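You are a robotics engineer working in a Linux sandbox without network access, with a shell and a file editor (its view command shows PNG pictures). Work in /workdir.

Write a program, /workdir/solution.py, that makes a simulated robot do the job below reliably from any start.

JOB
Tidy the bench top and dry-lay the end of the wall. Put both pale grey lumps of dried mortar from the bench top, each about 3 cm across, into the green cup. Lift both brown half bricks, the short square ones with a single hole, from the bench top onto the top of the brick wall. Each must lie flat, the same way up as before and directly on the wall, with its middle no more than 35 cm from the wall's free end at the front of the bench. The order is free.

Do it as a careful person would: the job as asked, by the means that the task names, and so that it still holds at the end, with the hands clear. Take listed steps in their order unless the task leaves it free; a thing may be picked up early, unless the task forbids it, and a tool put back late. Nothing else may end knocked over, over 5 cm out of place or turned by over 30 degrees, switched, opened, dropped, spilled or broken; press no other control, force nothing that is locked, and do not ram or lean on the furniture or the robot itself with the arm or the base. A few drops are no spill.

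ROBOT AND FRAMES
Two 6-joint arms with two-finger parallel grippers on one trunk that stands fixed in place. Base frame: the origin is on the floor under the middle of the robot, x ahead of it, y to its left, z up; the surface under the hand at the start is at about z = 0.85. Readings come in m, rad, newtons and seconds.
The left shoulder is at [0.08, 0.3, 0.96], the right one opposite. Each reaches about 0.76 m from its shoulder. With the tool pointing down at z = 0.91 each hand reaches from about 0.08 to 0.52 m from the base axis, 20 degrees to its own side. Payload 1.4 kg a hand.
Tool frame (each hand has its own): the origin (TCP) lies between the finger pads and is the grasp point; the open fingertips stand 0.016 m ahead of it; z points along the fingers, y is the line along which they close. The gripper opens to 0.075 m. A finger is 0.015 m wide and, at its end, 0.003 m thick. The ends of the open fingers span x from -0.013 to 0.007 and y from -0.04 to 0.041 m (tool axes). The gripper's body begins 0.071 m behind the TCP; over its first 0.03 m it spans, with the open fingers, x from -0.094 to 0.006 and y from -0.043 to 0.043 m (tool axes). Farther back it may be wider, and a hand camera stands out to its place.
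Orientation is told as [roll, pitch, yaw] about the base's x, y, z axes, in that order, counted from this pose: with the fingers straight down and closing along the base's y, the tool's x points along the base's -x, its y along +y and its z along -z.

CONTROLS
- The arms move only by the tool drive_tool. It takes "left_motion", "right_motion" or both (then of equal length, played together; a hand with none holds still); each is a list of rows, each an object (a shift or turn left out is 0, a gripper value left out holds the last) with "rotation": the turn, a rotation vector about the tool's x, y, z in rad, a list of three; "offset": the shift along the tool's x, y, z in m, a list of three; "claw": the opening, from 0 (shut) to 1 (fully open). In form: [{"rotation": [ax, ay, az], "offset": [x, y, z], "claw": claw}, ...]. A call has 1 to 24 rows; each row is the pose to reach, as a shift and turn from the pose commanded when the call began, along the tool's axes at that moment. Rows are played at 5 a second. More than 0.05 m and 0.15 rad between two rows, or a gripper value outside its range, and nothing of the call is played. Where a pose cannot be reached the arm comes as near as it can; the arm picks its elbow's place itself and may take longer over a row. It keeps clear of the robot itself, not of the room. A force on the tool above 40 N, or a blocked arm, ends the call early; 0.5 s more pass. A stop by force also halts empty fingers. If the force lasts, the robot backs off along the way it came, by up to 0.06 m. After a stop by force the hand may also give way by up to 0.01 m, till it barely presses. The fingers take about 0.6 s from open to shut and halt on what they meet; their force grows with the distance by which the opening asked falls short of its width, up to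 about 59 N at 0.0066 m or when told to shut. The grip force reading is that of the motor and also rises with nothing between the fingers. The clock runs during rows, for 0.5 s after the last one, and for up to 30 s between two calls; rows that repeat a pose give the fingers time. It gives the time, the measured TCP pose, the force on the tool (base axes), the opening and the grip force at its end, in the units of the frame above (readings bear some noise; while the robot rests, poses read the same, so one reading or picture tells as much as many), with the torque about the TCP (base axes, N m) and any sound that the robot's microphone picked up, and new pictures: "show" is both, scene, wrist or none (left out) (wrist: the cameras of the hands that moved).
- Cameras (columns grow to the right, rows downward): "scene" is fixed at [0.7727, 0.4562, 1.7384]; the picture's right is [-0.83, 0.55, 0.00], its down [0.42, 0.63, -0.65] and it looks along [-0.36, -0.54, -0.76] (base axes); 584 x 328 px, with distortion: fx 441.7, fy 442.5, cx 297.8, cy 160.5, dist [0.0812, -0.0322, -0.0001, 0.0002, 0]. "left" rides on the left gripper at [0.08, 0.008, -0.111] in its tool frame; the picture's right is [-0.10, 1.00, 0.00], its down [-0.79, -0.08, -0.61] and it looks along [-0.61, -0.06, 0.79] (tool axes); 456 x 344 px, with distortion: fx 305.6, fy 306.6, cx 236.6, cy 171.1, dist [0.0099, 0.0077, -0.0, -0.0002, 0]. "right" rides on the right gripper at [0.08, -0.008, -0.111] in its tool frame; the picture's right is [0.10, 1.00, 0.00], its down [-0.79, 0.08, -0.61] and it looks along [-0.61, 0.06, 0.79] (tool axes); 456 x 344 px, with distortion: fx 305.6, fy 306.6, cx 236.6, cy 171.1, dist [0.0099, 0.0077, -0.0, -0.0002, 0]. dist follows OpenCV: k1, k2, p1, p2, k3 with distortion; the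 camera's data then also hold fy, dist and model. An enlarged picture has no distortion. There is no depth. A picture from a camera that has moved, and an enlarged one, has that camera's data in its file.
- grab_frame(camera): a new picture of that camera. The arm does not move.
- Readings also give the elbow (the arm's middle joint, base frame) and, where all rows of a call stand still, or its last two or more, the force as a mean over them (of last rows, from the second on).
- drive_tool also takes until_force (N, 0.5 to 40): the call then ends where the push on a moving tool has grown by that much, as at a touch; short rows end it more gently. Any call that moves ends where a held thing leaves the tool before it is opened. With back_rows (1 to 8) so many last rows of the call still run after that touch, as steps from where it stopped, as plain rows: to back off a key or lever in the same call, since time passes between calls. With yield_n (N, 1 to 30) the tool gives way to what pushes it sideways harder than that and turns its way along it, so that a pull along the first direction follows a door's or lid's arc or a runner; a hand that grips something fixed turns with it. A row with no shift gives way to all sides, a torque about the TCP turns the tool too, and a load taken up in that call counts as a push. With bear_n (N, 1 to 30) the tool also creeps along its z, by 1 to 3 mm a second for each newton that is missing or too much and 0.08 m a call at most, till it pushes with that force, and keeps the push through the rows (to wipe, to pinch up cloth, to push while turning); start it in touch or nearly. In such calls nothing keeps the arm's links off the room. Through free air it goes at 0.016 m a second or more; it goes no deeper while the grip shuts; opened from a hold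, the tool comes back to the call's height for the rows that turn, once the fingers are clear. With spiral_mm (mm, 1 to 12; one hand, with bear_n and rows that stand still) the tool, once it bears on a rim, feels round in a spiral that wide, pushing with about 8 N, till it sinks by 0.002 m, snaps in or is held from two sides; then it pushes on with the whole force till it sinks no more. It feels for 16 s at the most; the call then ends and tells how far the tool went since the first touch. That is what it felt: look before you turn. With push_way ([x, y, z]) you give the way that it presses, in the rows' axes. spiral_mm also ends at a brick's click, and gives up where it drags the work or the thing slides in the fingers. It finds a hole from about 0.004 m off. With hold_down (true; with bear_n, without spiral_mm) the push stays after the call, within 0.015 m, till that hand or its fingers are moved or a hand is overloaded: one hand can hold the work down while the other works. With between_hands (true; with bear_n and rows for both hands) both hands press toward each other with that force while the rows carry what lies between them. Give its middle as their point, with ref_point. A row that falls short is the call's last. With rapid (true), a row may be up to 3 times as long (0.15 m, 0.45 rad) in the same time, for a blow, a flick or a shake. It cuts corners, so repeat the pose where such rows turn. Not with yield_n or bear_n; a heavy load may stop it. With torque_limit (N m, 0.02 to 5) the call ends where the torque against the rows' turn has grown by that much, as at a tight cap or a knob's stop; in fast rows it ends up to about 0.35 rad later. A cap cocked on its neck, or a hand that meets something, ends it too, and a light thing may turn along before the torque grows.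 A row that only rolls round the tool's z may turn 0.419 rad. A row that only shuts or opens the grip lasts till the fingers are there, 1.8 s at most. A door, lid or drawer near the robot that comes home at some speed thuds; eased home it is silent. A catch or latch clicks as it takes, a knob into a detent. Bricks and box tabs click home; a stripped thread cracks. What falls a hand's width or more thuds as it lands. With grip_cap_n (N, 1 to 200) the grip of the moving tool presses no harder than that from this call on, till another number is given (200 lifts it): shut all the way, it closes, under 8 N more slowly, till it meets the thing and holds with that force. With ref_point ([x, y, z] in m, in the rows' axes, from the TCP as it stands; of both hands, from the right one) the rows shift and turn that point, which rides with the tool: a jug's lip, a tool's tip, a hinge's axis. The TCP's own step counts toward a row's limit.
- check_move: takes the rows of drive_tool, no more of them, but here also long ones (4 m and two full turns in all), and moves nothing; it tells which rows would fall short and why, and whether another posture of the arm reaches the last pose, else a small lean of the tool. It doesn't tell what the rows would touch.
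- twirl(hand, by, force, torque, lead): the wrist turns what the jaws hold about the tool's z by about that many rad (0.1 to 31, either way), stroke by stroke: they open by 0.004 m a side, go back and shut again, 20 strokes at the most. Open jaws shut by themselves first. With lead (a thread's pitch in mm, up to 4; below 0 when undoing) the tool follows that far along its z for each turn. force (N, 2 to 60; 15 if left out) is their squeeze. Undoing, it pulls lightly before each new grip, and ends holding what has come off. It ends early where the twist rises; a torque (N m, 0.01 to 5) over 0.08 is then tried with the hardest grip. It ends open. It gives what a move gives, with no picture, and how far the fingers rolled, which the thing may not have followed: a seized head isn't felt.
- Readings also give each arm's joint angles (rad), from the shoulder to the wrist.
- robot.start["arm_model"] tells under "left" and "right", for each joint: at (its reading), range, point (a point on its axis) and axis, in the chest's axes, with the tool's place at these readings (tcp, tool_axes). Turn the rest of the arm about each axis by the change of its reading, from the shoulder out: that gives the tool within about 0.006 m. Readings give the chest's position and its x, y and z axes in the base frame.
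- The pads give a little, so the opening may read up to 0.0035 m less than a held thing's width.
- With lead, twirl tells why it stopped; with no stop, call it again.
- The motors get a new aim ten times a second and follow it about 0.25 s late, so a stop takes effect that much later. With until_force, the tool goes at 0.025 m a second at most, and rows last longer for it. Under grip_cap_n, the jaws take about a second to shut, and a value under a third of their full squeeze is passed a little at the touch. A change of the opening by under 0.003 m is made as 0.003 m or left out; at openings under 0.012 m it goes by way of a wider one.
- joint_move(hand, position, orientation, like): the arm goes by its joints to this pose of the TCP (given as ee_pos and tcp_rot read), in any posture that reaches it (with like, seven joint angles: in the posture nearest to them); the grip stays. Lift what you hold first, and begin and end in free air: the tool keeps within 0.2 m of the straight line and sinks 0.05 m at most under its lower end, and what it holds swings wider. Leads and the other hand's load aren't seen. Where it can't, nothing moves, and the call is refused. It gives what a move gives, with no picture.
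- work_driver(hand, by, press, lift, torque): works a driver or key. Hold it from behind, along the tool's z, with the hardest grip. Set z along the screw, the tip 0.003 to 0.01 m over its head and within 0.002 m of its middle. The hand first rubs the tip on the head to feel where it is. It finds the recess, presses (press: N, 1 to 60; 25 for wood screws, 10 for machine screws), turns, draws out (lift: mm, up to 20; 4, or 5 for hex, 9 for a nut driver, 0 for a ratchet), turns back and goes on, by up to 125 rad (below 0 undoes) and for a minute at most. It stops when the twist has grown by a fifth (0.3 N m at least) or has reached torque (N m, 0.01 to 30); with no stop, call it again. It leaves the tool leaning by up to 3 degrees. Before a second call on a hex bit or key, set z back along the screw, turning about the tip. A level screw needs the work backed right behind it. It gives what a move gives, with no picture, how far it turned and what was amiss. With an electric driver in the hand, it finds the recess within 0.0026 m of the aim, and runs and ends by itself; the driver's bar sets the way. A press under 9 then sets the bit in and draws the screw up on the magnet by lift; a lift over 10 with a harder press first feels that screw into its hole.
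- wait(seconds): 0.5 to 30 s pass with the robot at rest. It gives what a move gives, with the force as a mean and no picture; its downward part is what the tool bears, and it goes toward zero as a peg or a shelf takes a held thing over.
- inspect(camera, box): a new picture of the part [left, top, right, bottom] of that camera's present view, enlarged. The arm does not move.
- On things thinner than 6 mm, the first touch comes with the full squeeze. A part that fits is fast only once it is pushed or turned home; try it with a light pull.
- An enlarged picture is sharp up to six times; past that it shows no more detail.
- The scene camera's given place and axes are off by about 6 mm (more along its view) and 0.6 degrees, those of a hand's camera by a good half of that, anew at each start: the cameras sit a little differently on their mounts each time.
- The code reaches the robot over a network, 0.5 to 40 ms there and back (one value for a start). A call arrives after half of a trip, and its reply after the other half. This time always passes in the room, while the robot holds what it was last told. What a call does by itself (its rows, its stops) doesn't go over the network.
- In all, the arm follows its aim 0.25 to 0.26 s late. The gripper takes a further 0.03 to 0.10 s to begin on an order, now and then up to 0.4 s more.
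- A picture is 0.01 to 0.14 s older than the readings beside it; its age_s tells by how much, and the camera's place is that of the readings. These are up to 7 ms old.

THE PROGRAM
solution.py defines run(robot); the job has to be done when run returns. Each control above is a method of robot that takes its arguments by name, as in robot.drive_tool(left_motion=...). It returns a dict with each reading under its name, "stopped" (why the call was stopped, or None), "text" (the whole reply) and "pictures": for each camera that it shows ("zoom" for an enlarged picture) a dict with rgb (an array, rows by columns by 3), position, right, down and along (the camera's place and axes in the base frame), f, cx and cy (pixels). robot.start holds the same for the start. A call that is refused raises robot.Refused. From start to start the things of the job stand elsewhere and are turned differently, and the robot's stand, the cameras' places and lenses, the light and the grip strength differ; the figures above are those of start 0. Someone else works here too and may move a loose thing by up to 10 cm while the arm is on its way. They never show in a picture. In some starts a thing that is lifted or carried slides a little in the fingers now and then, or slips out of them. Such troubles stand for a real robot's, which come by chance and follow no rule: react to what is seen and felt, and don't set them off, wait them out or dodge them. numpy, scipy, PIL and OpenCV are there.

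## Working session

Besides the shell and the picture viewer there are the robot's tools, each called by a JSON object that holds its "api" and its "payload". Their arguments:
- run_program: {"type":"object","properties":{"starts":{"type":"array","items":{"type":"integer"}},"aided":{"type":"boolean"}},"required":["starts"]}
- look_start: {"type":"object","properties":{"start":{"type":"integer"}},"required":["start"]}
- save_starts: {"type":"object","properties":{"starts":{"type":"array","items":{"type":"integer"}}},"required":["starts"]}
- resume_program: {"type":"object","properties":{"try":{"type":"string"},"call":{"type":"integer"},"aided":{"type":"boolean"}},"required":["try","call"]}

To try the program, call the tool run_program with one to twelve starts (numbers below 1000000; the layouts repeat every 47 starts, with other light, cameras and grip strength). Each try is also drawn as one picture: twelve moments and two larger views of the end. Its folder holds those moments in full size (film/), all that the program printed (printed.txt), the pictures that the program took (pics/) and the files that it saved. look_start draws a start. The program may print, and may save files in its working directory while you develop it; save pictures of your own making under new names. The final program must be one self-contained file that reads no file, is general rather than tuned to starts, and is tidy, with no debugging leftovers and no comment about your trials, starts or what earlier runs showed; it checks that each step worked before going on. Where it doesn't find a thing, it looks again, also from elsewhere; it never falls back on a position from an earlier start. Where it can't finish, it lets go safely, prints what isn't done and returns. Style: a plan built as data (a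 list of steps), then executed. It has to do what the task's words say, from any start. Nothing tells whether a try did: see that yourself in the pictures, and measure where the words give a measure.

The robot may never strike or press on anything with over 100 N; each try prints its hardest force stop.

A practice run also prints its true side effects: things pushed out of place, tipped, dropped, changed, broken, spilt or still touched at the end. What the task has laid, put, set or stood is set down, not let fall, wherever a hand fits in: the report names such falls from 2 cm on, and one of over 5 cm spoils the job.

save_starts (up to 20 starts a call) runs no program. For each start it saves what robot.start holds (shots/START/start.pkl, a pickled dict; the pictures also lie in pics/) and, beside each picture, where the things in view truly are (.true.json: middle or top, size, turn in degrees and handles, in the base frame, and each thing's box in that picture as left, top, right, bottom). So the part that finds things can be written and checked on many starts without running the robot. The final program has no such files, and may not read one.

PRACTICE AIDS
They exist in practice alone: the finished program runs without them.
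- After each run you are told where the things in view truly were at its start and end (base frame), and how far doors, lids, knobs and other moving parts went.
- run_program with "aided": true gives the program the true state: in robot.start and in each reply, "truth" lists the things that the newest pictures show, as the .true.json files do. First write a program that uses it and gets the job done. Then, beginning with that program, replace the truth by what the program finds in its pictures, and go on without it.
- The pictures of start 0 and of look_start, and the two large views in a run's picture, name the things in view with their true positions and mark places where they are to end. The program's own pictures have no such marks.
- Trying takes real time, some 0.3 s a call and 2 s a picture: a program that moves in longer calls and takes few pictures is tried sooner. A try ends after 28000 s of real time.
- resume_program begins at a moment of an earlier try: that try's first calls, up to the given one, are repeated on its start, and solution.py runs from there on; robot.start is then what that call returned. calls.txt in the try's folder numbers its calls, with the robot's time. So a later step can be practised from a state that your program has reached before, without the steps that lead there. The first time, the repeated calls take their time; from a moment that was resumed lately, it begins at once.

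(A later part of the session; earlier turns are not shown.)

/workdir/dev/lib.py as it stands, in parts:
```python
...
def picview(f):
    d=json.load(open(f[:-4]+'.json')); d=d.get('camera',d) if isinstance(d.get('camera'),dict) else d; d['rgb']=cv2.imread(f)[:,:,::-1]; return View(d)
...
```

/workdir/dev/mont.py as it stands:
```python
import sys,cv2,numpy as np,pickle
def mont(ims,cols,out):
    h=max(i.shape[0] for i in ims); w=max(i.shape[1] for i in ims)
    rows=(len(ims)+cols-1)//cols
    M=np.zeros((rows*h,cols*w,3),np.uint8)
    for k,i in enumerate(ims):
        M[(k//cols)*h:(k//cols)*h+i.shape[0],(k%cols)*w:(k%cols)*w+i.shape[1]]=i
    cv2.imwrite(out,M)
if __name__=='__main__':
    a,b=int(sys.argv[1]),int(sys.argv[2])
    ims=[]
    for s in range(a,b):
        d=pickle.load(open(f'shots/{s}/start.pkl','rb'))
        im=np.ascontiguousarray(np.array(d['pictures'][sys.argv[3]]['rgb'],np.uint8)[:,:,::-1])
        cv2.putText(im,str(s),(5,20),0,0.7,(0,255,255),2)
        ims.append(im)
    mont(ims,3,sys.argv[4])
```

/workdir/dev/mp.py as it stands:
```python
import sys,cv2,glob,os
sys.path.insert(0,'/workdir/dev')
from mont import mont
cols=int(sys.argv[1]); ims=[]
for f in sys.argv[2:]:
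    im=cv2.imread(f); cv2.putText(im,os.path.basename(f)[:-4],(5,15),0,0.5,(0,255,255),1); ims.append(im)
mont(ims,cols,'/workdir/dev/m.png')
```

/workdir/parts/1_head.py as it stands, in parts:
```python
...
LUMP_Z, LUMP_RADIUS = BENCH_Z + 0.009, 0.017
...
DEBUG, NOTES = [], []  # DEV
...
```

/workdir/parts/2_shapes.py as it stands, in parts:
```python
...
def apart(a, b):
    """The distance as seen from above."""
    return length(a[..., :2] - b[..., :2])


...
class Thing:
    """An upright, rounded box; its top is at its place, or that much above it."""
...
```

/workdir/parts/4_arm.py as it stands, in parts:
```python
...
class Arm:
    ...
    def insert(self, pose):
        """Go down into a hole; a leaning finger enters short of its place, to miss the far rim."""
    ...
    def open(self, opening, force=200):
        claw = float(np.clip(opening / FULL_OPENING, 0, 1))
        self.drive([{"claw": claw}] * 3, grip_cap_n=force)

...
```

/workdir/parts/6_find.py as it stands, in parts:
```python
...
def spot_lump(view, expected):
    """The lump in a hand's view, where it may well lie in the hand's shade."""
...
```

```bash
cd /workdir && cat > dev/n.sh <<'E'
#!/bin/bash
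# context before each setback
grep -n -B${2:-6} '!!!!!' runs/$1/notes.txt | sed -e "s/mortar dropping/L/g; s/mixing cup/C/g; s/half brick'/B'/g; s/  */ /g" | cut -c1-230
E
chmod +x dev/n.sh; for s in 9 24 7 8; do echo "## $s"; dev/n.sh 018_start$s 5; done; grep -h confirm runs/018*/notes.txt
```

```text
## 9
79-look [('L', [0.601, 0.109, 0.86]), ('C', [0.577, 0.256, 0.893]), ('L', [0.485, 0.141, 0.858]), ('B', [0.659, -0.394, 0.922]), ('B', [0.527, -0.394, 0.922])]
80-spotted [0.4709 0.1464 0.859 ] -0.3544 mapped [0.4872 0.1191 0.859 ]
81- left 9 goal [ 0.4688 0.1472 0.9121 -0.3577 0.3 ] miss [-0. -2. -1. -1. -0.] w 0.0621 F [2.8, -1.1, 1.1] 
82-look [('L', [0.601, 0.109, 0.86]), ('C', [0.577, 0.256, 0.893]), ('L', [0.485, 0.141, 0.858]), ('B', [0.659, -0.394, 0.922]), ('B', [0.527, -0.394, 0.922])]
83-spotted [0.4728 0.1462 0.859 ] -0.1874 mapped [0.4872 0.1191 0.859 ]
84:!!!!! it is no longer where it was mapped
--
93-spotted [0.5837 0.114 0.859 ] -0.9589 mapped [0.6004 0.0871 0.859 ]
94- left 9 goal [ 0.5811 0.1155 0.912 -0.5412 0.45 ] miss [-1. 1. 4. 2. -3.] w 0.0621 F [-4.2, 1.9, -0.1] 
95- left 2 goal [ 0.5811 0.1155 0.912 -0.5412 0.45 ] miss [ 2. -1. 3. 0. 9.] w 0.0621 F [-0.9, 0.1, 1.5] 
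96-look [('L', [0.601, 0.109, 0.86]), ('C', [0.577, 0.256, 0.893]), ('L', [0.485, 0.141, 0.858]), ('B', [0.659, -0.394, 0.922]), ('B', [0.527, -0.394, 0.922])]
97-spotted [0.5892 0.1157 0.859 ] -1.0031 mapped [0.6004 0.0871 0.859 ]
98:!!!!! it is no longer where it was mapped
--
118-close -0.0028 [0.4786 0.1434 0.8562] [0.4741 0.1451 0.8562] [1.6263 1.2194 0. ]
119- left 2 goal [ 0.4708 0.1462 0.8461 -0.2578 0.3 ] miss [-0. -2. 18. -5. 9.] w 0.0619 F [-0.2, -1.2, 8.5] 
120- left 3 goal [ 0.4708 0.1462 0.8461 -0.2578 0.3 ] miss [ 2. -3. 18. -2. 26.] w 0.0179 F [-2.0, -0.1, 7.2] 
121- left 8 goal [ 0.472 0.1456 0.9093 -0.2578 0.3 ] miss [ -3. -0. -9. -2. -20.] w 0.0179 F [-0.5, -0.1, -2.7] 
122- left 11 goal [ 0.5263 0.2371 1. -0.1342 0.35 ] miss [-3. -1. 2. -2. 5.] w 0.0 F [0.4, -0.9, 0.4] stopped in row 10 (left hand): the held thing left the tool; the commanded pose is now the measured one 
123:!!!!! the left arm was stopped: stopped in row 10 (left hand): the held thing left the tool; the commanded pose is now the measured one
## 24
147-spotted [0.4653 0.1917 0.859 ] -0.2504 mapped [0.4709 0.1616 0.859 ]
148- left 9 goal [ 0.4632 0.1923 0.9121 -0.261 0.3 ] miss [ 1. -1. 6. -3. 7.] w 0.0621 F [0.9, -0.5, 1.7] 
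149- left 2 goal [ 0.4632 0.1923 0.9121 -0.261 0.3 ] miss [-0. -0. -1. -2. 5.] w 0.0621 F [-1.2, -0.1, 2.0] 
150-look [('L', [0.577, 0.264, 0.864]), ('C', [0.565, 0.262, 0.893]), ('L', [0.483, 0.179, 0.858]), ('B', [0.652, -0.394, 0.922]), ('B', [0.52, -0.393, 0.922])]
151-spotted [0.4691 0.1937 0.859 ] -0.1867 mapped [0.4709 0.1616 0.859 ]
152:!!!!! it is no longer where it was mapped
--
178-look [('L', [0.577, 0.264, 0.864]), ('C', [0.565, 0.262, 0.893]), ('L', [0.483, 0.179, 0.858]), ('B', [0.652, -0.394, 0.922]), ('B', [0.52, -0.393, 0.922])]
179-close -0.0057 [0.4751 0.1906 0.8533] [0.4737 0.1912 0.8533] [ 0.0979 -0.248 0. ]
180- left 2 goal [ 0.4672 0.1933 0.8461 -0.2564 0.3 ] miss [ 5. -1. 15. 1. 23.] w 0.0618 F [0.7, -0.8, 6.8] 
181- left 3 goal [ 0.4672 0.1933 0.8461 -0.2564 0.3 ] miss [ 7. 5. 14. -3. 30.] w 0.0186 F [1.1, 0.7, 5.2] 
182- left 8 goal [ 0.4716 0.1918 0.9064 -0.2564 0.3 ] miss [ -1. 3. -29. -1. -7.] w 0.0 F [1.2, 0.2, 0.1] stopped in row 5 (left hand): the held thing left the tool; the commanded pose is now the measured one 
183:!!!!! the left arm was stopped: stopped in row 5 (left hand): the held thing left the tool; the commanded pose is now the measured one
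--
197-spotted [0.4717 0.2014 0.859 ] -0.8171 mapped [0.4775 0.1712 0.859 ]
198- left 12 goal [ 0.4701 0.2029 0.9121 -0.7349 0.3 ] miss [ 1. -1. 7. -3. 11.] w 0.0616 F [-0.3, -1.0, 1.6] 
199- left 2 goal [ 0.4701 0.2029 0.9121 -0.7349 0.3 ] miss [-1. -0. -2. -0. -2.] w 0.0616 F [-7.0, 0.4, -0.4] 
200-look [('L', [0.577, 0.264, 0.864]), ('C', [0.566, 0.262, 0.893]), ('L', [0.49, 0.19, 0.858]), ('B', [0.652, -0.394, 0.922]), ('B', [0.52, -0.393, 0.922])]
201-spotted [0.4807 0.2063 0.859 ] -0.7368 mapped [0.4775 0.1712 0.859 ]
202:!!!!! it is no longer where it was mapped
## 7
44-look [('L', [0.537, 0.117, 0.86]), ('C', [0.533, 0.293, 0.893]), ('L', [0.651, 0.146, 0.858]), ('B', [0.655, -0.389, 0.922]), ('B', [0.538, 0.015, 0.878])]
45-spotted [0.5395 0.0171 0.9021] 0.6283 mapped [0.5479 0.017 0.907 ]
46- right 8 goal [0.5197 0.0398 0.9437 0.6283 0.6 ] miss [-0. -0. 8. -2. 11.] w 0.053 F [-0.2, -0.1, 2.2] 
47- right 2 goal [0.5197 0.0398 0.9437 0.6283 0.6 ] miss [ 0. -0. -3. -0. -6.] w 0.053 F [-4.2, -3.1, -2.2] 
48-look [('L', [0.537, 0.117, 0.86]), ('C', [0.533, 0.293, 0.893]), ('L', [0.651, 0.146, 0.858]), ('B', [0.655, -0.389, 0.922]), ('B', [0.568, -0.053, 0.878])]
49:!!!!! the hand's camera does not show the half brick
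## 8
102-cup room 0.003 0.026 0.018
103-cup room -0.0025 0.008 -0.003
104- left 3 goal [0.17 0.47 1. 1. 0.2 ] miss [-0. -0. 0. 2. -1.] w 0.062 F [-0.7, 0.4, 0.5] 
105- left 24 goal [ 0.4402 0.0307 1. -0.6163 0.35 ] miss [-0. 3. 2. 7. 6.] w 0.062 F [-5.0, 3.5, -3.2] 
106-look [('L', [0.54, -0.04, 0.86]), ('C', [0.588, 0.268, 0.893]), ('L', [0.636, 0.073, 0.858]), ('B', [0.652, -0.392, 0.922]), ('B', [0.527, -0.394, 0.922])]
107:!!!!! the hand's camera does not show the lump
confirm [ 0.1881 -0.0008] 0.0039 0.0524
confirm [ 0.0605 -0.0016] 0.0039 0.0175
confirm [0.1874 0.0001] 0.0024 1.5533
confirm [ 0.066  -0.0026] -0.0009 1.5533
confirm [0.1861 0.0024] 0.0021 0.0175
confirm [0.0568 0.0029] 0.0026 0.0175
confirm [0.1856 0.0039] -0.0088 0.0
confirm [0.0457 0.0063] -0.0086 0.0
confirm [0.1862 0.0005] 0.0065 1.5359
confirm [0.1869 0.0037] 0.0065 0.0349
confirm [0.0565 0.0049] 0.0067 0.0524
confirm [ 0.1871 -0.    ] 0.0084 0.0
confirm [ 0.0623 -0.0018] 0.0021 0.0
confirm [0.1887 0.0024] 0.0118 0.0
confirm [0.0621 0.0006] 0.0059 0.0175
```

```bash
cd /workdir && dev/n.sh 018_start13 34 | head -36; dev/n.sh 018_start13 14 | tail -32
```

```text
39-===== lay the second half brick on the wall
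40-survey {'bricks': [[0.591, -0.029, 0.907]], 'lumps': [[0.58, 0.079, 0.859], [0.507, -0.054, 0.859]], 'cups': [[0.55, 0.239, 0.935]], 'blocks': [[0.701, 0.111, 0.907], [0.704, 0.056, 0.907], [0.699, 0.301, 0.925], [0.696, 0.356,
41- right 3 goal [ 0.24 -0.28 1. 0.1 0.2 ] miss [3. 0. 0. 1. 6.] w 0.053 F [2.6, -2.2, 1.5] 
42- right 17 goal [ 0.502 -0.0748 1. 0.4712 0.45 ] miss [ 1. -2. 2. -10. 13.] w 0.053 F [-6.5, -3.5, -3.5] 
43-look [('L', [0.515, -0.053, 0.86]), ('C', [0.563, 0.242, 0.893]), ('L', [0.59, 0.078, 0.858]), ('B', [0.645, -0.389, 0.922]), ('B', [0.6, -0.03, 0.878])]
44-spotted [ 0.5994 -0.0267 0.9061] 1.5184 mapped [ 0.5911 -0.0294 0.907 ]
45- right 13 goal [ 0.6004 0.0033 0.9477 -0.0524 0.85 ] miss [-2. -1. 5. 5. 2.] w 0.053 F [2.2, 2.3, 1.3] 
46- right 2 goal [ 0.6004 0.0033 0.9477 -0.0524 0.85 ] miss [ 1. 0. 1. -7. 0.] w 0.053 F [-6.0, -5.9, -0.7] 
47-look [('L', [0.515, -0.053, 0.86]), ('C', [0.563, 0.242, 0.893]), ('L', [0.59, 0.078, 0.858]), ('B', [0.645, -0.389, 0.922]), ('B', [0.6, -0.03, 0.878])]
48-spotted [ 0.6008 -0.0233 0.9053] 1.5184 mapped [ 0.5911 -0.0294 0.907 ]
49- right 4 goal [ 0.5943 0.0071 0.9296 -0.0524 0.9 ] miss [ 1. 1. -14. 0. -19.] w 0.053 F [10.2, 6.6, 0.9] 
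50- right 2 goal [ 0.5943 0.0071 0.9296 -0.0524 0.9 ] miss [ 1. -1. -4. -11. -5.] w 0.053 F [9.5, 7.5, -0.7] 
51- right 2 goal [ 0.5943 0.0071 0.9296 -0.0524 0.9 ] miss [0. 0. 1. 1. 6.] w 0.053 F [-0.4, -1.5, -1.4] 
52- right 9 goal [ 0.6018 0.0067 0.9026 -0.0524 0.9 ] miss [ 0. 3. 19. -21. 34.] w 0.053 F [-6.9, -4.6, -0.4] 
53- right 2 goal [ 0.6018 0.0067 0.9026 -0.0524 0.9 ] miss [ 1. 2. 14. -6. 18.] w 0.053 F [-5.6, -2.3, 1.9] 
54- right 2 goal [ 0.6018 0.0067 0.9026 -0.0524 0.9 ] miss [ 1. 2. 13. -4. 18.] w 0.053 F [-4.5, -1.5, 4.3] 
55- right 2 goal [ 0.6018 0.0067 0.9026 -0.0524 0.9 ] miss [ 1. 3. 12. -4. 21.] w 0.053 F [-2.8, 0.5, 7.1] 
56- right 2 goal [ 0.6018 0.0067 0.9026 -0.0524 0.9 ] miss [ 1. 3. 11. -7. 28.] w 0.053 F [-2.0, 3.2, 10.6] 
57- right 5 goal [ 0.5883 0.0074 0.9296 -0.0524 0.9 ] miss [ 3. -0. -17. 10. -10.] w 0.053 F [2.9, 2.8, -1.7] 
58- right 2 goal [ 0.5883 0.0074 0.9296 -0.0524 0.9 ] miss [ 1. 0. -1. -2. -3.] w 0.053 F [3.4, 2.1, 0.1] 
59- right 10 goal [ 0.6018 0.0067 0.9026 -0.0524 0.9 ] miss [ -3. 5. 13. -26. 11.] w 0.053 F [-6.6, -4.0, -0.7] 
60- right 2 goal [ 0.6018 0.0067 0.9026 -0.0524 0.9 ] miss [-1. 2. 11. -1. 9.] w 0.053 F [-4.6, -0.8, 4.0] 
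61- right 2 goal [ 0.6018 0.0067 0.9026 -0.0524 0.9 ] miss [-1. 2. 10. 1. 9.] w 0.053 F [-1.6, 2.0, 6.7] 
62- right 2 goal [ 0.6018 0.0067 0.9026 -0.0524 0.9 ] miss [-1. 2. 9. 3. 15.] w 0.053 F [-7.0, -1.2, 9.1] 
63- right 2 goal [ 0.6018 0.0067 0.9026 -0.0524 0.9 ] miss [-1. 2. 9. 1. 13.] w 0.053 F [-11.3, -2.7, 6.3] 
64- right 5 goal [ 0.6013 0.0067 0.9296 -0.0524 0.9 ] miss [ 0. 2. -6. 3. -8.] w 0.053 F [-10.7, -8.1, -2.5] 
65- right 2 goal [ 0.6013 0.0067 0.9296 -0.0524 0.9 ] miss [ -0. 1. -9. 7. -10.] w 0.053 F [6.0, 4.9, 0.6] 
66- right 2 goal [ 0.6013 0.0067 0.9296 -0.0524 0.9 ] miss [-0. -0. -2. 5. -1.] w 0.053 F [4.9, 4.3, -0.5] 
67- right 2 goal [ 0.6013 0.0067 0.9296 -0.0524 0.9 ] miss [ 0. -1. 1. 0. 0.] w 0.053 F [8.2, 6.9, -0.4] 
68- right 8 goal [ 0.6018 0.0067 0.9026 -0.0524 0.9 ] miss [-0. -1. 13. -8. 11.] w 0.053 F [3.6, 3.8, 1.6] 
69- right 2 goal [ 0.6018 0.0067 0.9026 -0.0524 0.9 ] miss [-0. -0. 11. -7. 21.] w 0.053 F [-1.1, 2.7, 4.7] 
70- right 2 goal [ 0.6018 0.0067 0.9026 -0.0524 0.9 ] miss [-0. -0. 11. -4. 18.] w 0.053 F [-1.2, 1.6, 5.4] 
71- right 2 goal [ 0.6018 0.0067 0.9026 -0.0524 0.9 ] miss [-0. -0. 10. -6. 17.] w 0.053 F [-4.0, 0.6, 6.9] 
72- right 2 goal [ 0.6018 0.0067 0.9026 -0.0524 0.9 ] miss [-0. -0. 9. -4. 14.] w 0.0532 F [-10.4, -3.7, 7.0] 
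73:!!!!! the finger did not go into the hole
--
--
166-spotted [ 0.515 -0.0451 0.859 ] -0.1522 mapped [ 0.5079 -0.0529 0.859 ]
167- left 9 goal [ 0.5123 -0.0434 0.9119 -0.5489 0.5 ] miss [-6. -1. 2. -6. -5.] w 0.0619 F [2.5, -1.0, 1.3] 
168- left 2 goal [ 0.5123 -0.0434 0.9119 -0.5489 0.5 ] miss [ 1. -1. 2. 1. 10.] w 0.0619 F [-4.4, 1.8, -0.5] 
169-look [('L', [0.515, -0.053, 0.86]), ('C', [0.563, 0.242, 0.893]), ('L', [0.566, 0.242, 0.862]), ('B', [0.645, -0.389, 0.922]), ('B', [0.523, -0.392, 0.922])]
170-spotted [ 0.5185 -0.0494 0.859 ] -0.1983 mapped [ 0.5079 -0.0529 0.859 ]
171- left 6 goal [ 0.5156 -0.0476 0.8748 -0.5511 0.55 ] miss [ 5. -0. -6. 5. 0.] w 0.0619 F [4.5, -3.3, -0.3] 
172- left 2 goal [ 0.5156 -0.0476 0.8688 -0.5511 0.55 ] miss [ 4. -1. -3. 5. 0.] w 0.0619 F [1.8, -1.1, 0.2] 
173- left 2 goal [ 0.5156 -0.0476 0.8628 -0.5511 0.55 ] miss [ 4. -1. 3. 5. 3.] w 0.0617 F [6.8, -7.0, 5.0] 
174- left 2 goal [ 0.5156 -0.0476 0.8568 -0.5511 0.55 ] miss [ 4. -1. 9. 5. 5.] w 0.0617 F [4.8, -3.8, 6.1] 
175-look [('L', [0.515, -0.053, 0.86]), ('C', [0.563, 0.242, 0.893]), ('L', [0.566, 0.242, 0.862]), ('B', [0.645, -0.389, 0.922]), ('B', [0.523, -0.392, 0.922])]
176-close -0.0012 [ 0.5148 -0.0491 0.8578] [ 0.5205 -0.0521 0.8578] [-2.2676 -1.9354 0. ]
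177- left 2 goal [ 0.5156 -0.0476 0.8518 -0.5511 0.55 ] miss [ 4. -1. 14. 5. 9.] w 0.0617 F [4.6, -4.0, 6.8] 
178- left 3 goal [ 0.5156 -0.0476 0.8518 -0.5511 0.55 ] miss [ 8. -4. 14. 9. 36.] w 0.0202 F [-1.2, -0.2, 3.1] 
179- left 7 goal [ 0.5175 -0.0502 0.9106 -0.5511 0.55 ] miss [ 3. -1. -29. 5. 7.] w 0.0 F [-1.3, 2.3, -0.5] stopped in row 4 (left hand): the held thing left the tool; the commanded pose is now the measured one 
180:!!!!! the left arm was stopped: stopped in row 4 (left hand): the held thing left the tool; the commanded pose is now the measured one
--
221- left 2 goal [ 0.4903 -0.0283 0.9288 -0.6542 0.5 ] miss [ 1. -0. 2. -2. 2.] w 0.0617 F [6.9, -5.4, 0.1] 
222- left 2 goal [ 0.4903 -0.0283 0.9288 -0.6542 0.5 ] miss [-0. -0. 2. 3. -1.] w 0.0617 F [-2.5, 2.6, -1.9] 
223-look [('L', [0.507, -0.047, 0.86]), ('C', [0.563, 0.242, 0.893]), ('L', [0.566, 0.242, 0.862]), ('B', [0.645, -0.389, 0.922]), ('B', [0.523, -0.392, 0.922])]
224- left 6 goal [ 0.4903 -0.0283 0.8918 -0.6542 0.5 ] miss [-1. 0. 4. 5. -1.] w 0.0617 F [-1.2, 0.8, 0.2] 
225- left 2 goal [ 0.4903 -0.0283 0.8858 -0.6542 0.5 ] miss [-0. -1. 7. 3. 8.] w 0.0617 F [3.1, -2.6, 0.8] 
226- left 2 goal [ 0.4903 -0.0283 0.8798 -0.6542 0.5 ] miss [ 0. -1. 9. 5. 13.] w 0.0617 F [4.1, -3.1, 1.5] 
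227- left 2 goal [ 0.4903 -0.0283 0.8738 -0.6542 0.5 ] miss [ 0. -2. 11. 3. 17.] w 0.0617 F [4.6, -3.4, 2.8] 
228- left 2 goal [ 0.4903 -0.0283 0.8678 -0.6542 0.5 ] miss [ 0. -2. 12. 5. 18.] w 0.0617 F [1.1, -0.6, 0.8] 
229- left 2 goal [ 0.4903 -0.0283 0.8618 -0.6542 0.5 ] miss [ 1. -2. 15. 5. 24.] w 0.0617 F [1.6, -0.4, 1.5] 
230- left 2 goal [ 0.4903 -0.0283 0.8558 -0.6542 0.5 ] miss [ 1. -2. 17. 4. 27.] w 0.0617 F [1.1, -0.7, 1.1] 
231- left 2 goal [ 0.4903 -0.0283 0.8498 -0.6542 0.5 ] miss [ 1. -2. 17. 4. 25.] w 0.0617 F [0.0, 0.7, 0.6] 
232- left 2 goal [ 0.4903 -0.0283 0.8438 -0.6542 0.5 ] miss [ 1. -3. 22. 4. 27.] w 0.0617 F [3.5, -2.4, 6.2] 
233-look [('L', [0.507, -0.047, 0.86]), ('C', [0.563, 0.242, 0.893]), ('L', [0.566, 0.242, 0.862]), ('B', [0.645, -0.389, 0.922]), ('B', [0.523, -0.392, 0.922])]
234-close -0.0182 [ 0.5029 -0.0415 0.8577] [ 0.5152 -0.0488 0.8577] [ 20.9457 -15.9052 0. ]
235:!!!!! the lump is not between the fingers
```

```bash
cd /workdir && sed -n 181,222p runs/018_start13/notes.txt | sed -e "s/mortar dropping/L/g; s/mixing cup/C/g; s/half brick'/B'/g; s/  */ /g" | cut -c1-150; grep -h '^close' runs/017*/notes.txt | awk '{print int($2*1000+100.5)-100}' | sort -n | uniq -c | tr '\n' ';'; ls runs/018_start8/pics | grep left.png
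```

```text
 left 24 goal [0.2365 0.3665 1. 0.6779 0.2744] miss [3. 2. 2. 6. 7.] w 0.0 F [1.4, -1.8, 0.0] 
 left 7 goal [0.17 0.47 1. 1. 0.2 ] miss [-2. -1. -1. -2. -4.] w 0.0 F [-0.6, -1.9, -2.6] 
===== put the second lump into the cup
survey {'bricks': [], 'lumps': [[0.5, -0.048, 0.859]], 'cups': [[0.55, 0.239, 0.935]], 'blocks': [[0.701, 0.111, 0.907], [0.704, 0.056, 0.907], [0.699
cup room 0.003 0.02 0.012
cup room -0.0025 0.008 -0.003
 left 3 goal [0.17 0.47 1. 1. 0.2 ] miss [-0. -1. -1. -4. -4.] w 0.0617 F [-2.4, -0.8, -2.2] 
 left 24 goal [ 0.4136 0.0203 1. -0.6692 0.3 ] miss [1. 3. 4. 9. 7.] w 0.0617 F [-4.9, 4.2, -3.5] 
look [('L', [0.507, -0.047, 0.86]), ('C', [0.563, 0.242, 0.893]), ('L', [0.566, 0.242, 0.862]), ('B', [0.645, -0.389, 0.922]), ('B', [0.523, -0.392, 0
spotted [ 0.4996 -0.0389 0.859 ] -0.5946 mapped [ 0.4999 -0.048 0.859 ]
 left 9 goal [ 0.4972 -0.0371 0.912 -0.6568 0.45 ] miss [-3. -0. 4. 1. -1.] w 0.0617 F [-3.8, 1.5, 0.6] 
 left 2 goal [ 0.4972 -0.0371 0.912 -0.6568 0.45 ] miss [-1. 1. -0. 1. -5.] w 0.0617 F [-5.9, 4.2, -1.1] 
look [('L', [0.507, -0.047, 0.86]), ('C', [0.563, 0.242, 0.893]), ('L', [0.566, 0.242, 0.862]), ('B', [0.645, -0.389, 0.922]), ('B', [0.523, -0.392, 0
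spotted [ 0.506 -0.0421 0.859 ] -0.5063 mapped [ 0.4999 -0.048 0.859 ]
 left 6 goal [ 0.5035 -0.0401 0.8749 -0.6542 0.5 ] miss [ 1. -2. -6. -4. -8.] w 0.0617 F [7.2, -5.3, 0.3] 
 left 2 goal [ 0.5035 -0.0401 0.8689 -0.6542 0.5 ] miss [ 2. -3. -2. -4. 1.] w 0.0617 F [4.3, -3.5, 2.4] 
 left 2 goal [ 0.5035 -0.0401 0.8629 -0.6542 0.5 ] miss [ 2. -3. 4. -4. 3.] w 0.0617 F [6.7, -4.7, 5.2] 
 left 2 goal [ 0.5035 -0.0401 0.8569 -0.6542 0.5 ] miss [ 2. -3. 9. -2. 6.] w 0.0617 F [5.0, -4.7, 6.6] 
look [('L', [0.507, -0.047, 0.86]), ('C', [0.563, 0.242, 0.893]), ('L', [0.566, 0.242, 0.862]), ('B', [0.645, -0.389, 0.922]), ('B', [0.523, -0.392, 0
close -0.0009 [ 0.5096 -0.0386 0.8581] [ 0.5079 -0.0404 0.8581] [-0.2991 4.3813 0. ]
 left 8 goal [ 0.5053 -0.0384 0.911 -0.6542 0.5 ] miss [ 0. -1. -16. -4. -17.] w 0.0617 F [-0.7, -0.5, -2.5] 
 left 2 goal [ 0.5053 -0.0384 0.911 -0.6542 0.5 ] miss [ 1. -0. 1. 0. 5.] w 0.0617 F [2.0, -2.2, -1.7] 
look [('L', [0.507, -0.047, 0.86]), ('C', [0.563, 0.242, 0.893]), ('L', [0.566, 0.242, 0.862]), ('B', [0.645, -0.389, 0.922]), ('B', [0.523, -0.392, 0
 left 6 goal [ 0.5053 -0.0384 0.874 -0.6542 0.5 ] miss [ 1. -1. 8. -1. 11.] w 0.0617 F [6.3, -5.6, 0.5] 
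 left 2 goal [ 0.5053 -0.0384 0.868 -0.6542 0.5 ] miss [ 1. -0. 9. 1. 10.] w 0.0617 F [0.9, -0.9, 0.1] 
 left 2 goal [ 0.5053 -0.0384 0.862 -0.6542 0.5 ] miss [ 2. -1. 13. 1. 17.] w 0.0617 F [0.9, -1.2, -0.1] 
 left 2 goal [ 0.5053 -0.0384 0.856 -0.6542 0.5 ] miss [ 4. -3. 18. 1. 27.] w 0.0617 F [1.5, -2.4, 1.7] 
look [('L', [0.507, -0.047, 0.86]), ('C', [0.563, 0.242, 0.893]), ('L', [0.566, 0.242, 0.862]), ('B', [0.645, -0.389, 0.922]), ('B', [0.523, -0.392, 0
close 0.0076 [ 0.5008 -0.0326 0.8657] [ 0.5023 -0.0363 0.8657] [-9.1092 6.8966 0. ]
 left 9 goal [ 0.4998 -0.0343 0.9186 -0.6542 0.5 ] miss [2. 1. 3. 1. 3.] w 0.0617 F [0.1, 0.6, -1.0] 
 left 2 goal [ 0.4998 -0.0343 0.9186 -0.6542 0.5 ] miss [2. 0. 2. 0. 4.] w 0.0617 F [5.9, -4.5, 1.6] 
 left 2 goal [ 0.4998 -0.0343 0.9186 -0.6542 0.5 ] miss [-1. 1. -1. 0. -3.] w 0.0617 F [7.2, -3.9, 1.8] 
 left 2 goal [ 0.4998 -0.0343 0.9186 -0.6542 0.5 ] miss [-0. 0. 1. -1. 3.] w 0.0617 F [-2.3, 2.8, -1.8] 
look [('L', [0.507, -0.047, 0.86]), ('C', [0.563, 0.242, 0.893]), ('L', [0.566, 0.242, 0.862]), ('B', [0.645, -0.389, 0.922]), ('B', [0.523, -0.392, 0
 left 6 goal [ 0.4998 -0.0343 0.8816 -0.6542 0.5 ] miss [ 2. -2. 12. -1. 19.] w 0.0617 F [0.9, -0.7, 1.2] 
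 left 2 goal [ 0.4998 -0.0343 0.8756 -0.6542 0.5 ] miss [ 1. -1. 9. 0. 13.] w 0.0617 F [-3.1, 2.8, -0.8] 
 left 2 goal [ 0.4998 -0.0343 0.8696 -0.6542 0.5 ] miss [ 2. -3. 14. 0. 22.] w 0.0617 F [1.6, -0.3, 1.8] 
look [('L', [0.507, -0.047, 0.86]), ('C', [0.563, 0.242, 0.893]), ('L', [0.566, 0.242, 0.862]), ('B', [0.645, -0.389, 0.922]), ('B', [0.523, -0.392, 0
close 0.0102 [ 0.4874 -0.0224 0.8759] [ 0.4929 -0.0303 0.8759] [-11.485 8.6925 0. ]
 left 8 goal [ 0.4903 -0.0283 0.9288 -0.6542 0.5 ] miss [ 0. 0. -3. -2. -3.] w 0.0617 F [1.2, -0.6, -1.9] 
 left 2 goal [ 0.4903 -0.0283 0.9288 -0.6542 0.5 ] miss [ 1. -0. 2. -2. 2.] w 0.0617 F [6.9, -5.4, 0.1] 
 left 2 goal [ 0.4903 -0.0283 0.9288 -0.6542 0.5 ] miss [-0. -0. 2. 3. -1.] w 0.0617 F [-2.5, 2.6, -1.9] 
      1 -25;      1 -16;      1 -14;      2 -13;      2 -11;      1 -10;      1 -7;      3 -6;      2 -4;      8 -3;     33 -2;     48 -1;    186 0;     34 1;      5 2;     15 3;     18 4;     14 5;     20 6;     20 7;      9 8;      4 9;      3 10;      2 11;      7 12;      1 13;      1 15;      1 16;      1 17;      1 18;000_left.png
144_left.png
156_left.png
159_left.png
165_left.png
168_left.png
174_left.png
179_left.png
185_left.png
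198_left.png
210_left.png
214_left.png
218_left.png
221_left.png
223_left.png
231_left.png
234_left.png
240_left.png
246_left.png
249_left.png
265_left.png
```

```bash
cd /workdir && cat > dev/g4.py <<'E'
import re,glob,sys,numpy as np
def arr(s): return np.array(s.replace(',',' ').split(),float)
R=[]
for f in sorted(sum([glob.glob(f'runs/{r}_*/notes.txt') for r in sys.argv[1:]],[])):
    L=open(f).read().split('\n')
    def row(l):
        m=re.match(r'\s+\w+ (\d+) goal \[(.*?)\] miss \[(.*?)\] w (\S+) F \[(.*?)\]',l)
        return m and (int(m[1]),arr(m[2]),arr(m[3]),float(m[4]),arr(m[5]))
    for i,l in enumerate(L):
        if l.startswith('close') and i+3<len(L):
            r=[row(x) for x in L[i+1:i+4]]; p=row(L[i-2])
            if all(r) and r[0][0]==2 and r[1][0]==3:
                z=arr(re.search(r'\[(.*?)\]',l)[1])[2]
                sunk=(p[1][2]*1e3+p[2][2])-(r[0][1][2]*1e3+r[0][2][2])
                R.append((f[9:16],(z-.859)*1e3-sunk,sunk,r[0][4][2],r[1][3],0.009<r[2][3]<0.04,(r[1][2]-r[0][2])[4],r[0][1][4]))
import collections
A=np.array([r[1:] for r in R],float)
for name,c,edges in (('height',0,[-30,-3,-1.5,0,1.5,3,5,30]),('sunk',1,[-5,0.5,1.5,3,20]),('Fz',2,[-10,2,4,6,8,10,12,30]),('lean change on closing',5,[-100,0,5,10,20,100])):
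    print(name,[(a,int(A[(A[:,c]>=a)&(A[:,c]<b),4].sum()),int(((A[:,c]>=a)&(A[:,c]<b)).sum())) for a,b in zip(edges,edges[1:])])
for s in sorted(set(r[0] for r in R)):
    B=A[[r[0]==s for r in R]]; print(s,np.round(np.percentile(B[:,0],[0,25,50,75,100]),1),int(B[:,4].sum()),len(B))
E
python3 dev/g4.py 017; python3 dev/mp.py 2 runs/018_start8/pics/144_left.png runs/018_start8/pics/210_left.png
```

```text
height [(-30, 14, 19), (-3, 29, 44), (-1.5, 25, 31), (0, 14, 19), (1.5, 16, 19), (3, 24, 31), (5, 42, 58)]
sunk [(-5, 110, 143), (0.5, 54, 78), (1.5, 0, 0), (3, 0, 0)]
Fz [(-10, 0, 0), (2, 2, 2), (4, 19, 21), (6, 62, 81), (8, 57, 83), (10, 17, 25), (12, 7, 9)]
lean change on closing [(-100, 3, 4), (0, 9, 18), (5, 30, 39), (10, 91, 105), (20, 31, 55)]
start1/ [-0.6  1.4  3.3  4.8  7.1] 9 13
start10 [2.6 4.9 5.8 7.  8.5] 17 28
start14 [ 0.9  3.6  4.2  6.1 10.8] 19 28
start19 [-6.4 -3.5 -2.7 -1.6 -0.5] 21 28
start21 [-3.5 -2.  -0.5  0.1  1. ] 21 28
start25 [-3.1 -2.2 -2.  -1.7 -0.9] 13 20
start26 [2.6 2.6 2.6 2.6 2.6] 0 1
start3/ [ 2.8  5.4  6.9  7.8 11.5] 18 21
start48 [-0.5  2.3  2.5  3.5  8.1] 26 28
start72 [-3.2 -2.1 -1.6 -1.2  0.2] 20 26
```

View /workdir/dev/m.png

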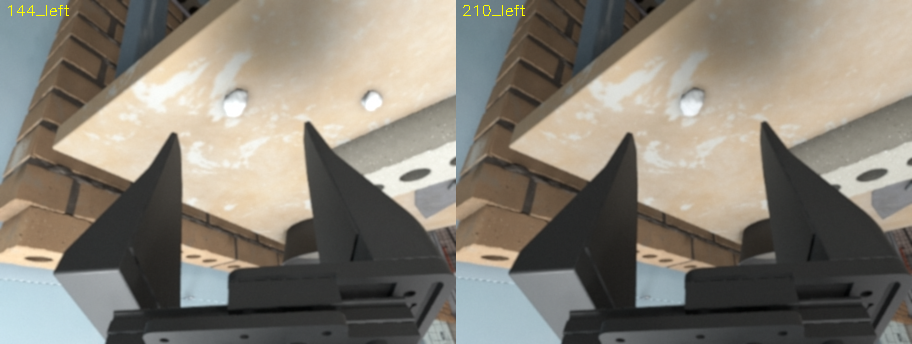

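```bash
cd /workdir && cat dev/lib.py | head -40; cat > dev/t12.py <<'E'
import sys; sys.path.insert(0,'dev')
from lib import *
import json
from PIL import Image
def pic(p):
    j=json.load(open(p.replace('.png','.json'))); j['rgb']=np.array(Image.open(p).convert('RGB')); return j
print(json.load(open('runs/018_start8/pics/144_left.json')))
E
python3 dev/t12.py
```

```text
import sys,pickle,glob,os; sys.path.insert(0,'/workdir/dev')
from mont import mont
exec(compile(''.join(open(f).read() for f in sorted(glob.glob('/workdir/parts/*.py'))),'sol','exec'))
np.set_printoptions(precision=3,suppress=True,linewidth=170)
def mkview(d):
    v=View.__new__(View); v.__dict__.update(d); v.rgb=v.rgb.astype(np.float32); return v
def dataset():
    for f in sorted(glob.glob('/workdir/runs/*/data.pkl'),key=lambda f:int(f.split('start')[1].split('/')[0])):
        D=pickle.load(open(f,'rb')); D['name']=f.split('start')[1].split('/')[0]
        for v in D['views']: v['v']=mkview(v['view'])
        yield D
def things(D,n): return [t for t in D['truth'] if t['name']==n]
def bgr(x): return np.ascontiguousarray(np.clip(x,0,255).astype(np.uint8)[:,:,::-1])
import json
def picview(f):
    d=json.load(open(f[:-4]+'.json')); d=d.get('camera',d) if isinstance(d.get('camera'),dict) else d; d['rgb']=cv2.imread(f)[:,:,::-1]; return View(d)
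def tool_of(v,side='left'):
    s=1 if side=='left' else -1
    C=np.array([[-0.10*s,1,0],[-0.79,-0.08*s,-0.61],[-0.61,-0.06*s,0.79]]); R=v.axes.T@C
    return v.eye-R@[0.08,0.008*s,-0.111],R
{'position': [0.3509, 0.1056, 1.078], 'right': [0.6421, 0.7656, 0.0398], 'down': [0.3835, -0.3657, 0.8481], 'along': [0.6639, -0.5292, -0.5284], 'f': 305.6, 'cx': 236.6, 'cy': 171.1, 'fy': 306.6, 'dist': [0.0099, 0.0077, -0.0, -0.0002, 0], 'model': 'radial', 'age_s': 0.031}
```

```bash
cd /workdir && cat > dev/t12.py <<'E'
import sys; sys.path.insert(0,'dev')
from lib import *
v=picview(sys.argv[1]); e=Thing(np.array([float(sys.argv[2]),float(sys.argv[3]),LUMP_Z]))
try: print(spot_lump(v,e))
except Setback as s: print(s)
print(v.bench_tone)
for p,s,o in DEBUG:
    if apart(p,e.place)<0.08: print(p,{k:round(float(x),2) for k,x in s.items()})
E
grep -m1 -B8 'not show the lump' runs/018_start8/notes.txt | grep survey | cut -c1-200; python3 dev/t12.py runs/018_start8/pics/144_left.png 0.54 -0.04
```

```text
survey {'bricks': [], 'lumps': [[0.643, 0.07, 0.859], [0.546, -0.044, 0.859]], 'cups': [[0.598, 0.262, 0.935]], 'blocks': [[0.745, 0.104, 0.907], [0.747, 0.049, 0.907], [0.75, 0.299, 0.925]]}
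the hand's camera does not show the lump
[5.279 0.244 0.024]
[ 0.534 -0.042  0.859] {'in view': 9.0, 'size': 0.94, 'sharp': 0.47, 'greyer than its ground': 1.13, 'bright': 1.31, 'paler than its ground': 0.57, 'relief': 0.94, 'dark foot': 1.64, 'not on a wooden handle': 1.82}
[ 0.472 -0.078  0.859] {'in view': 9.0, 'size': 1.06, 'sharp': 0.43, 'greyer than its ground': 1.2, 'bright': 1.28, 'paler than its ground': 0.38, 'relief': 0.15, 'dark foot': 0.48, 'not on a wooden handle': 1.66}
[ 0.594 -0.06   0.859] {'in view': 9.0, 'size': 1.33, 'sharp': 0.35, 'greyer than its ground': 0.86, 'bright': 1.23, 'paler than its ground': 0.26, 'relief': 0.14, 'dark foot': 0.55, 'not on a wooden handle': 1.79}
[ 0.524 -0.038  0.859] {'in view': 9.0, 'size': 0.99, 'sharp': 0.5, 'greyer than its ground': 1.18}
```

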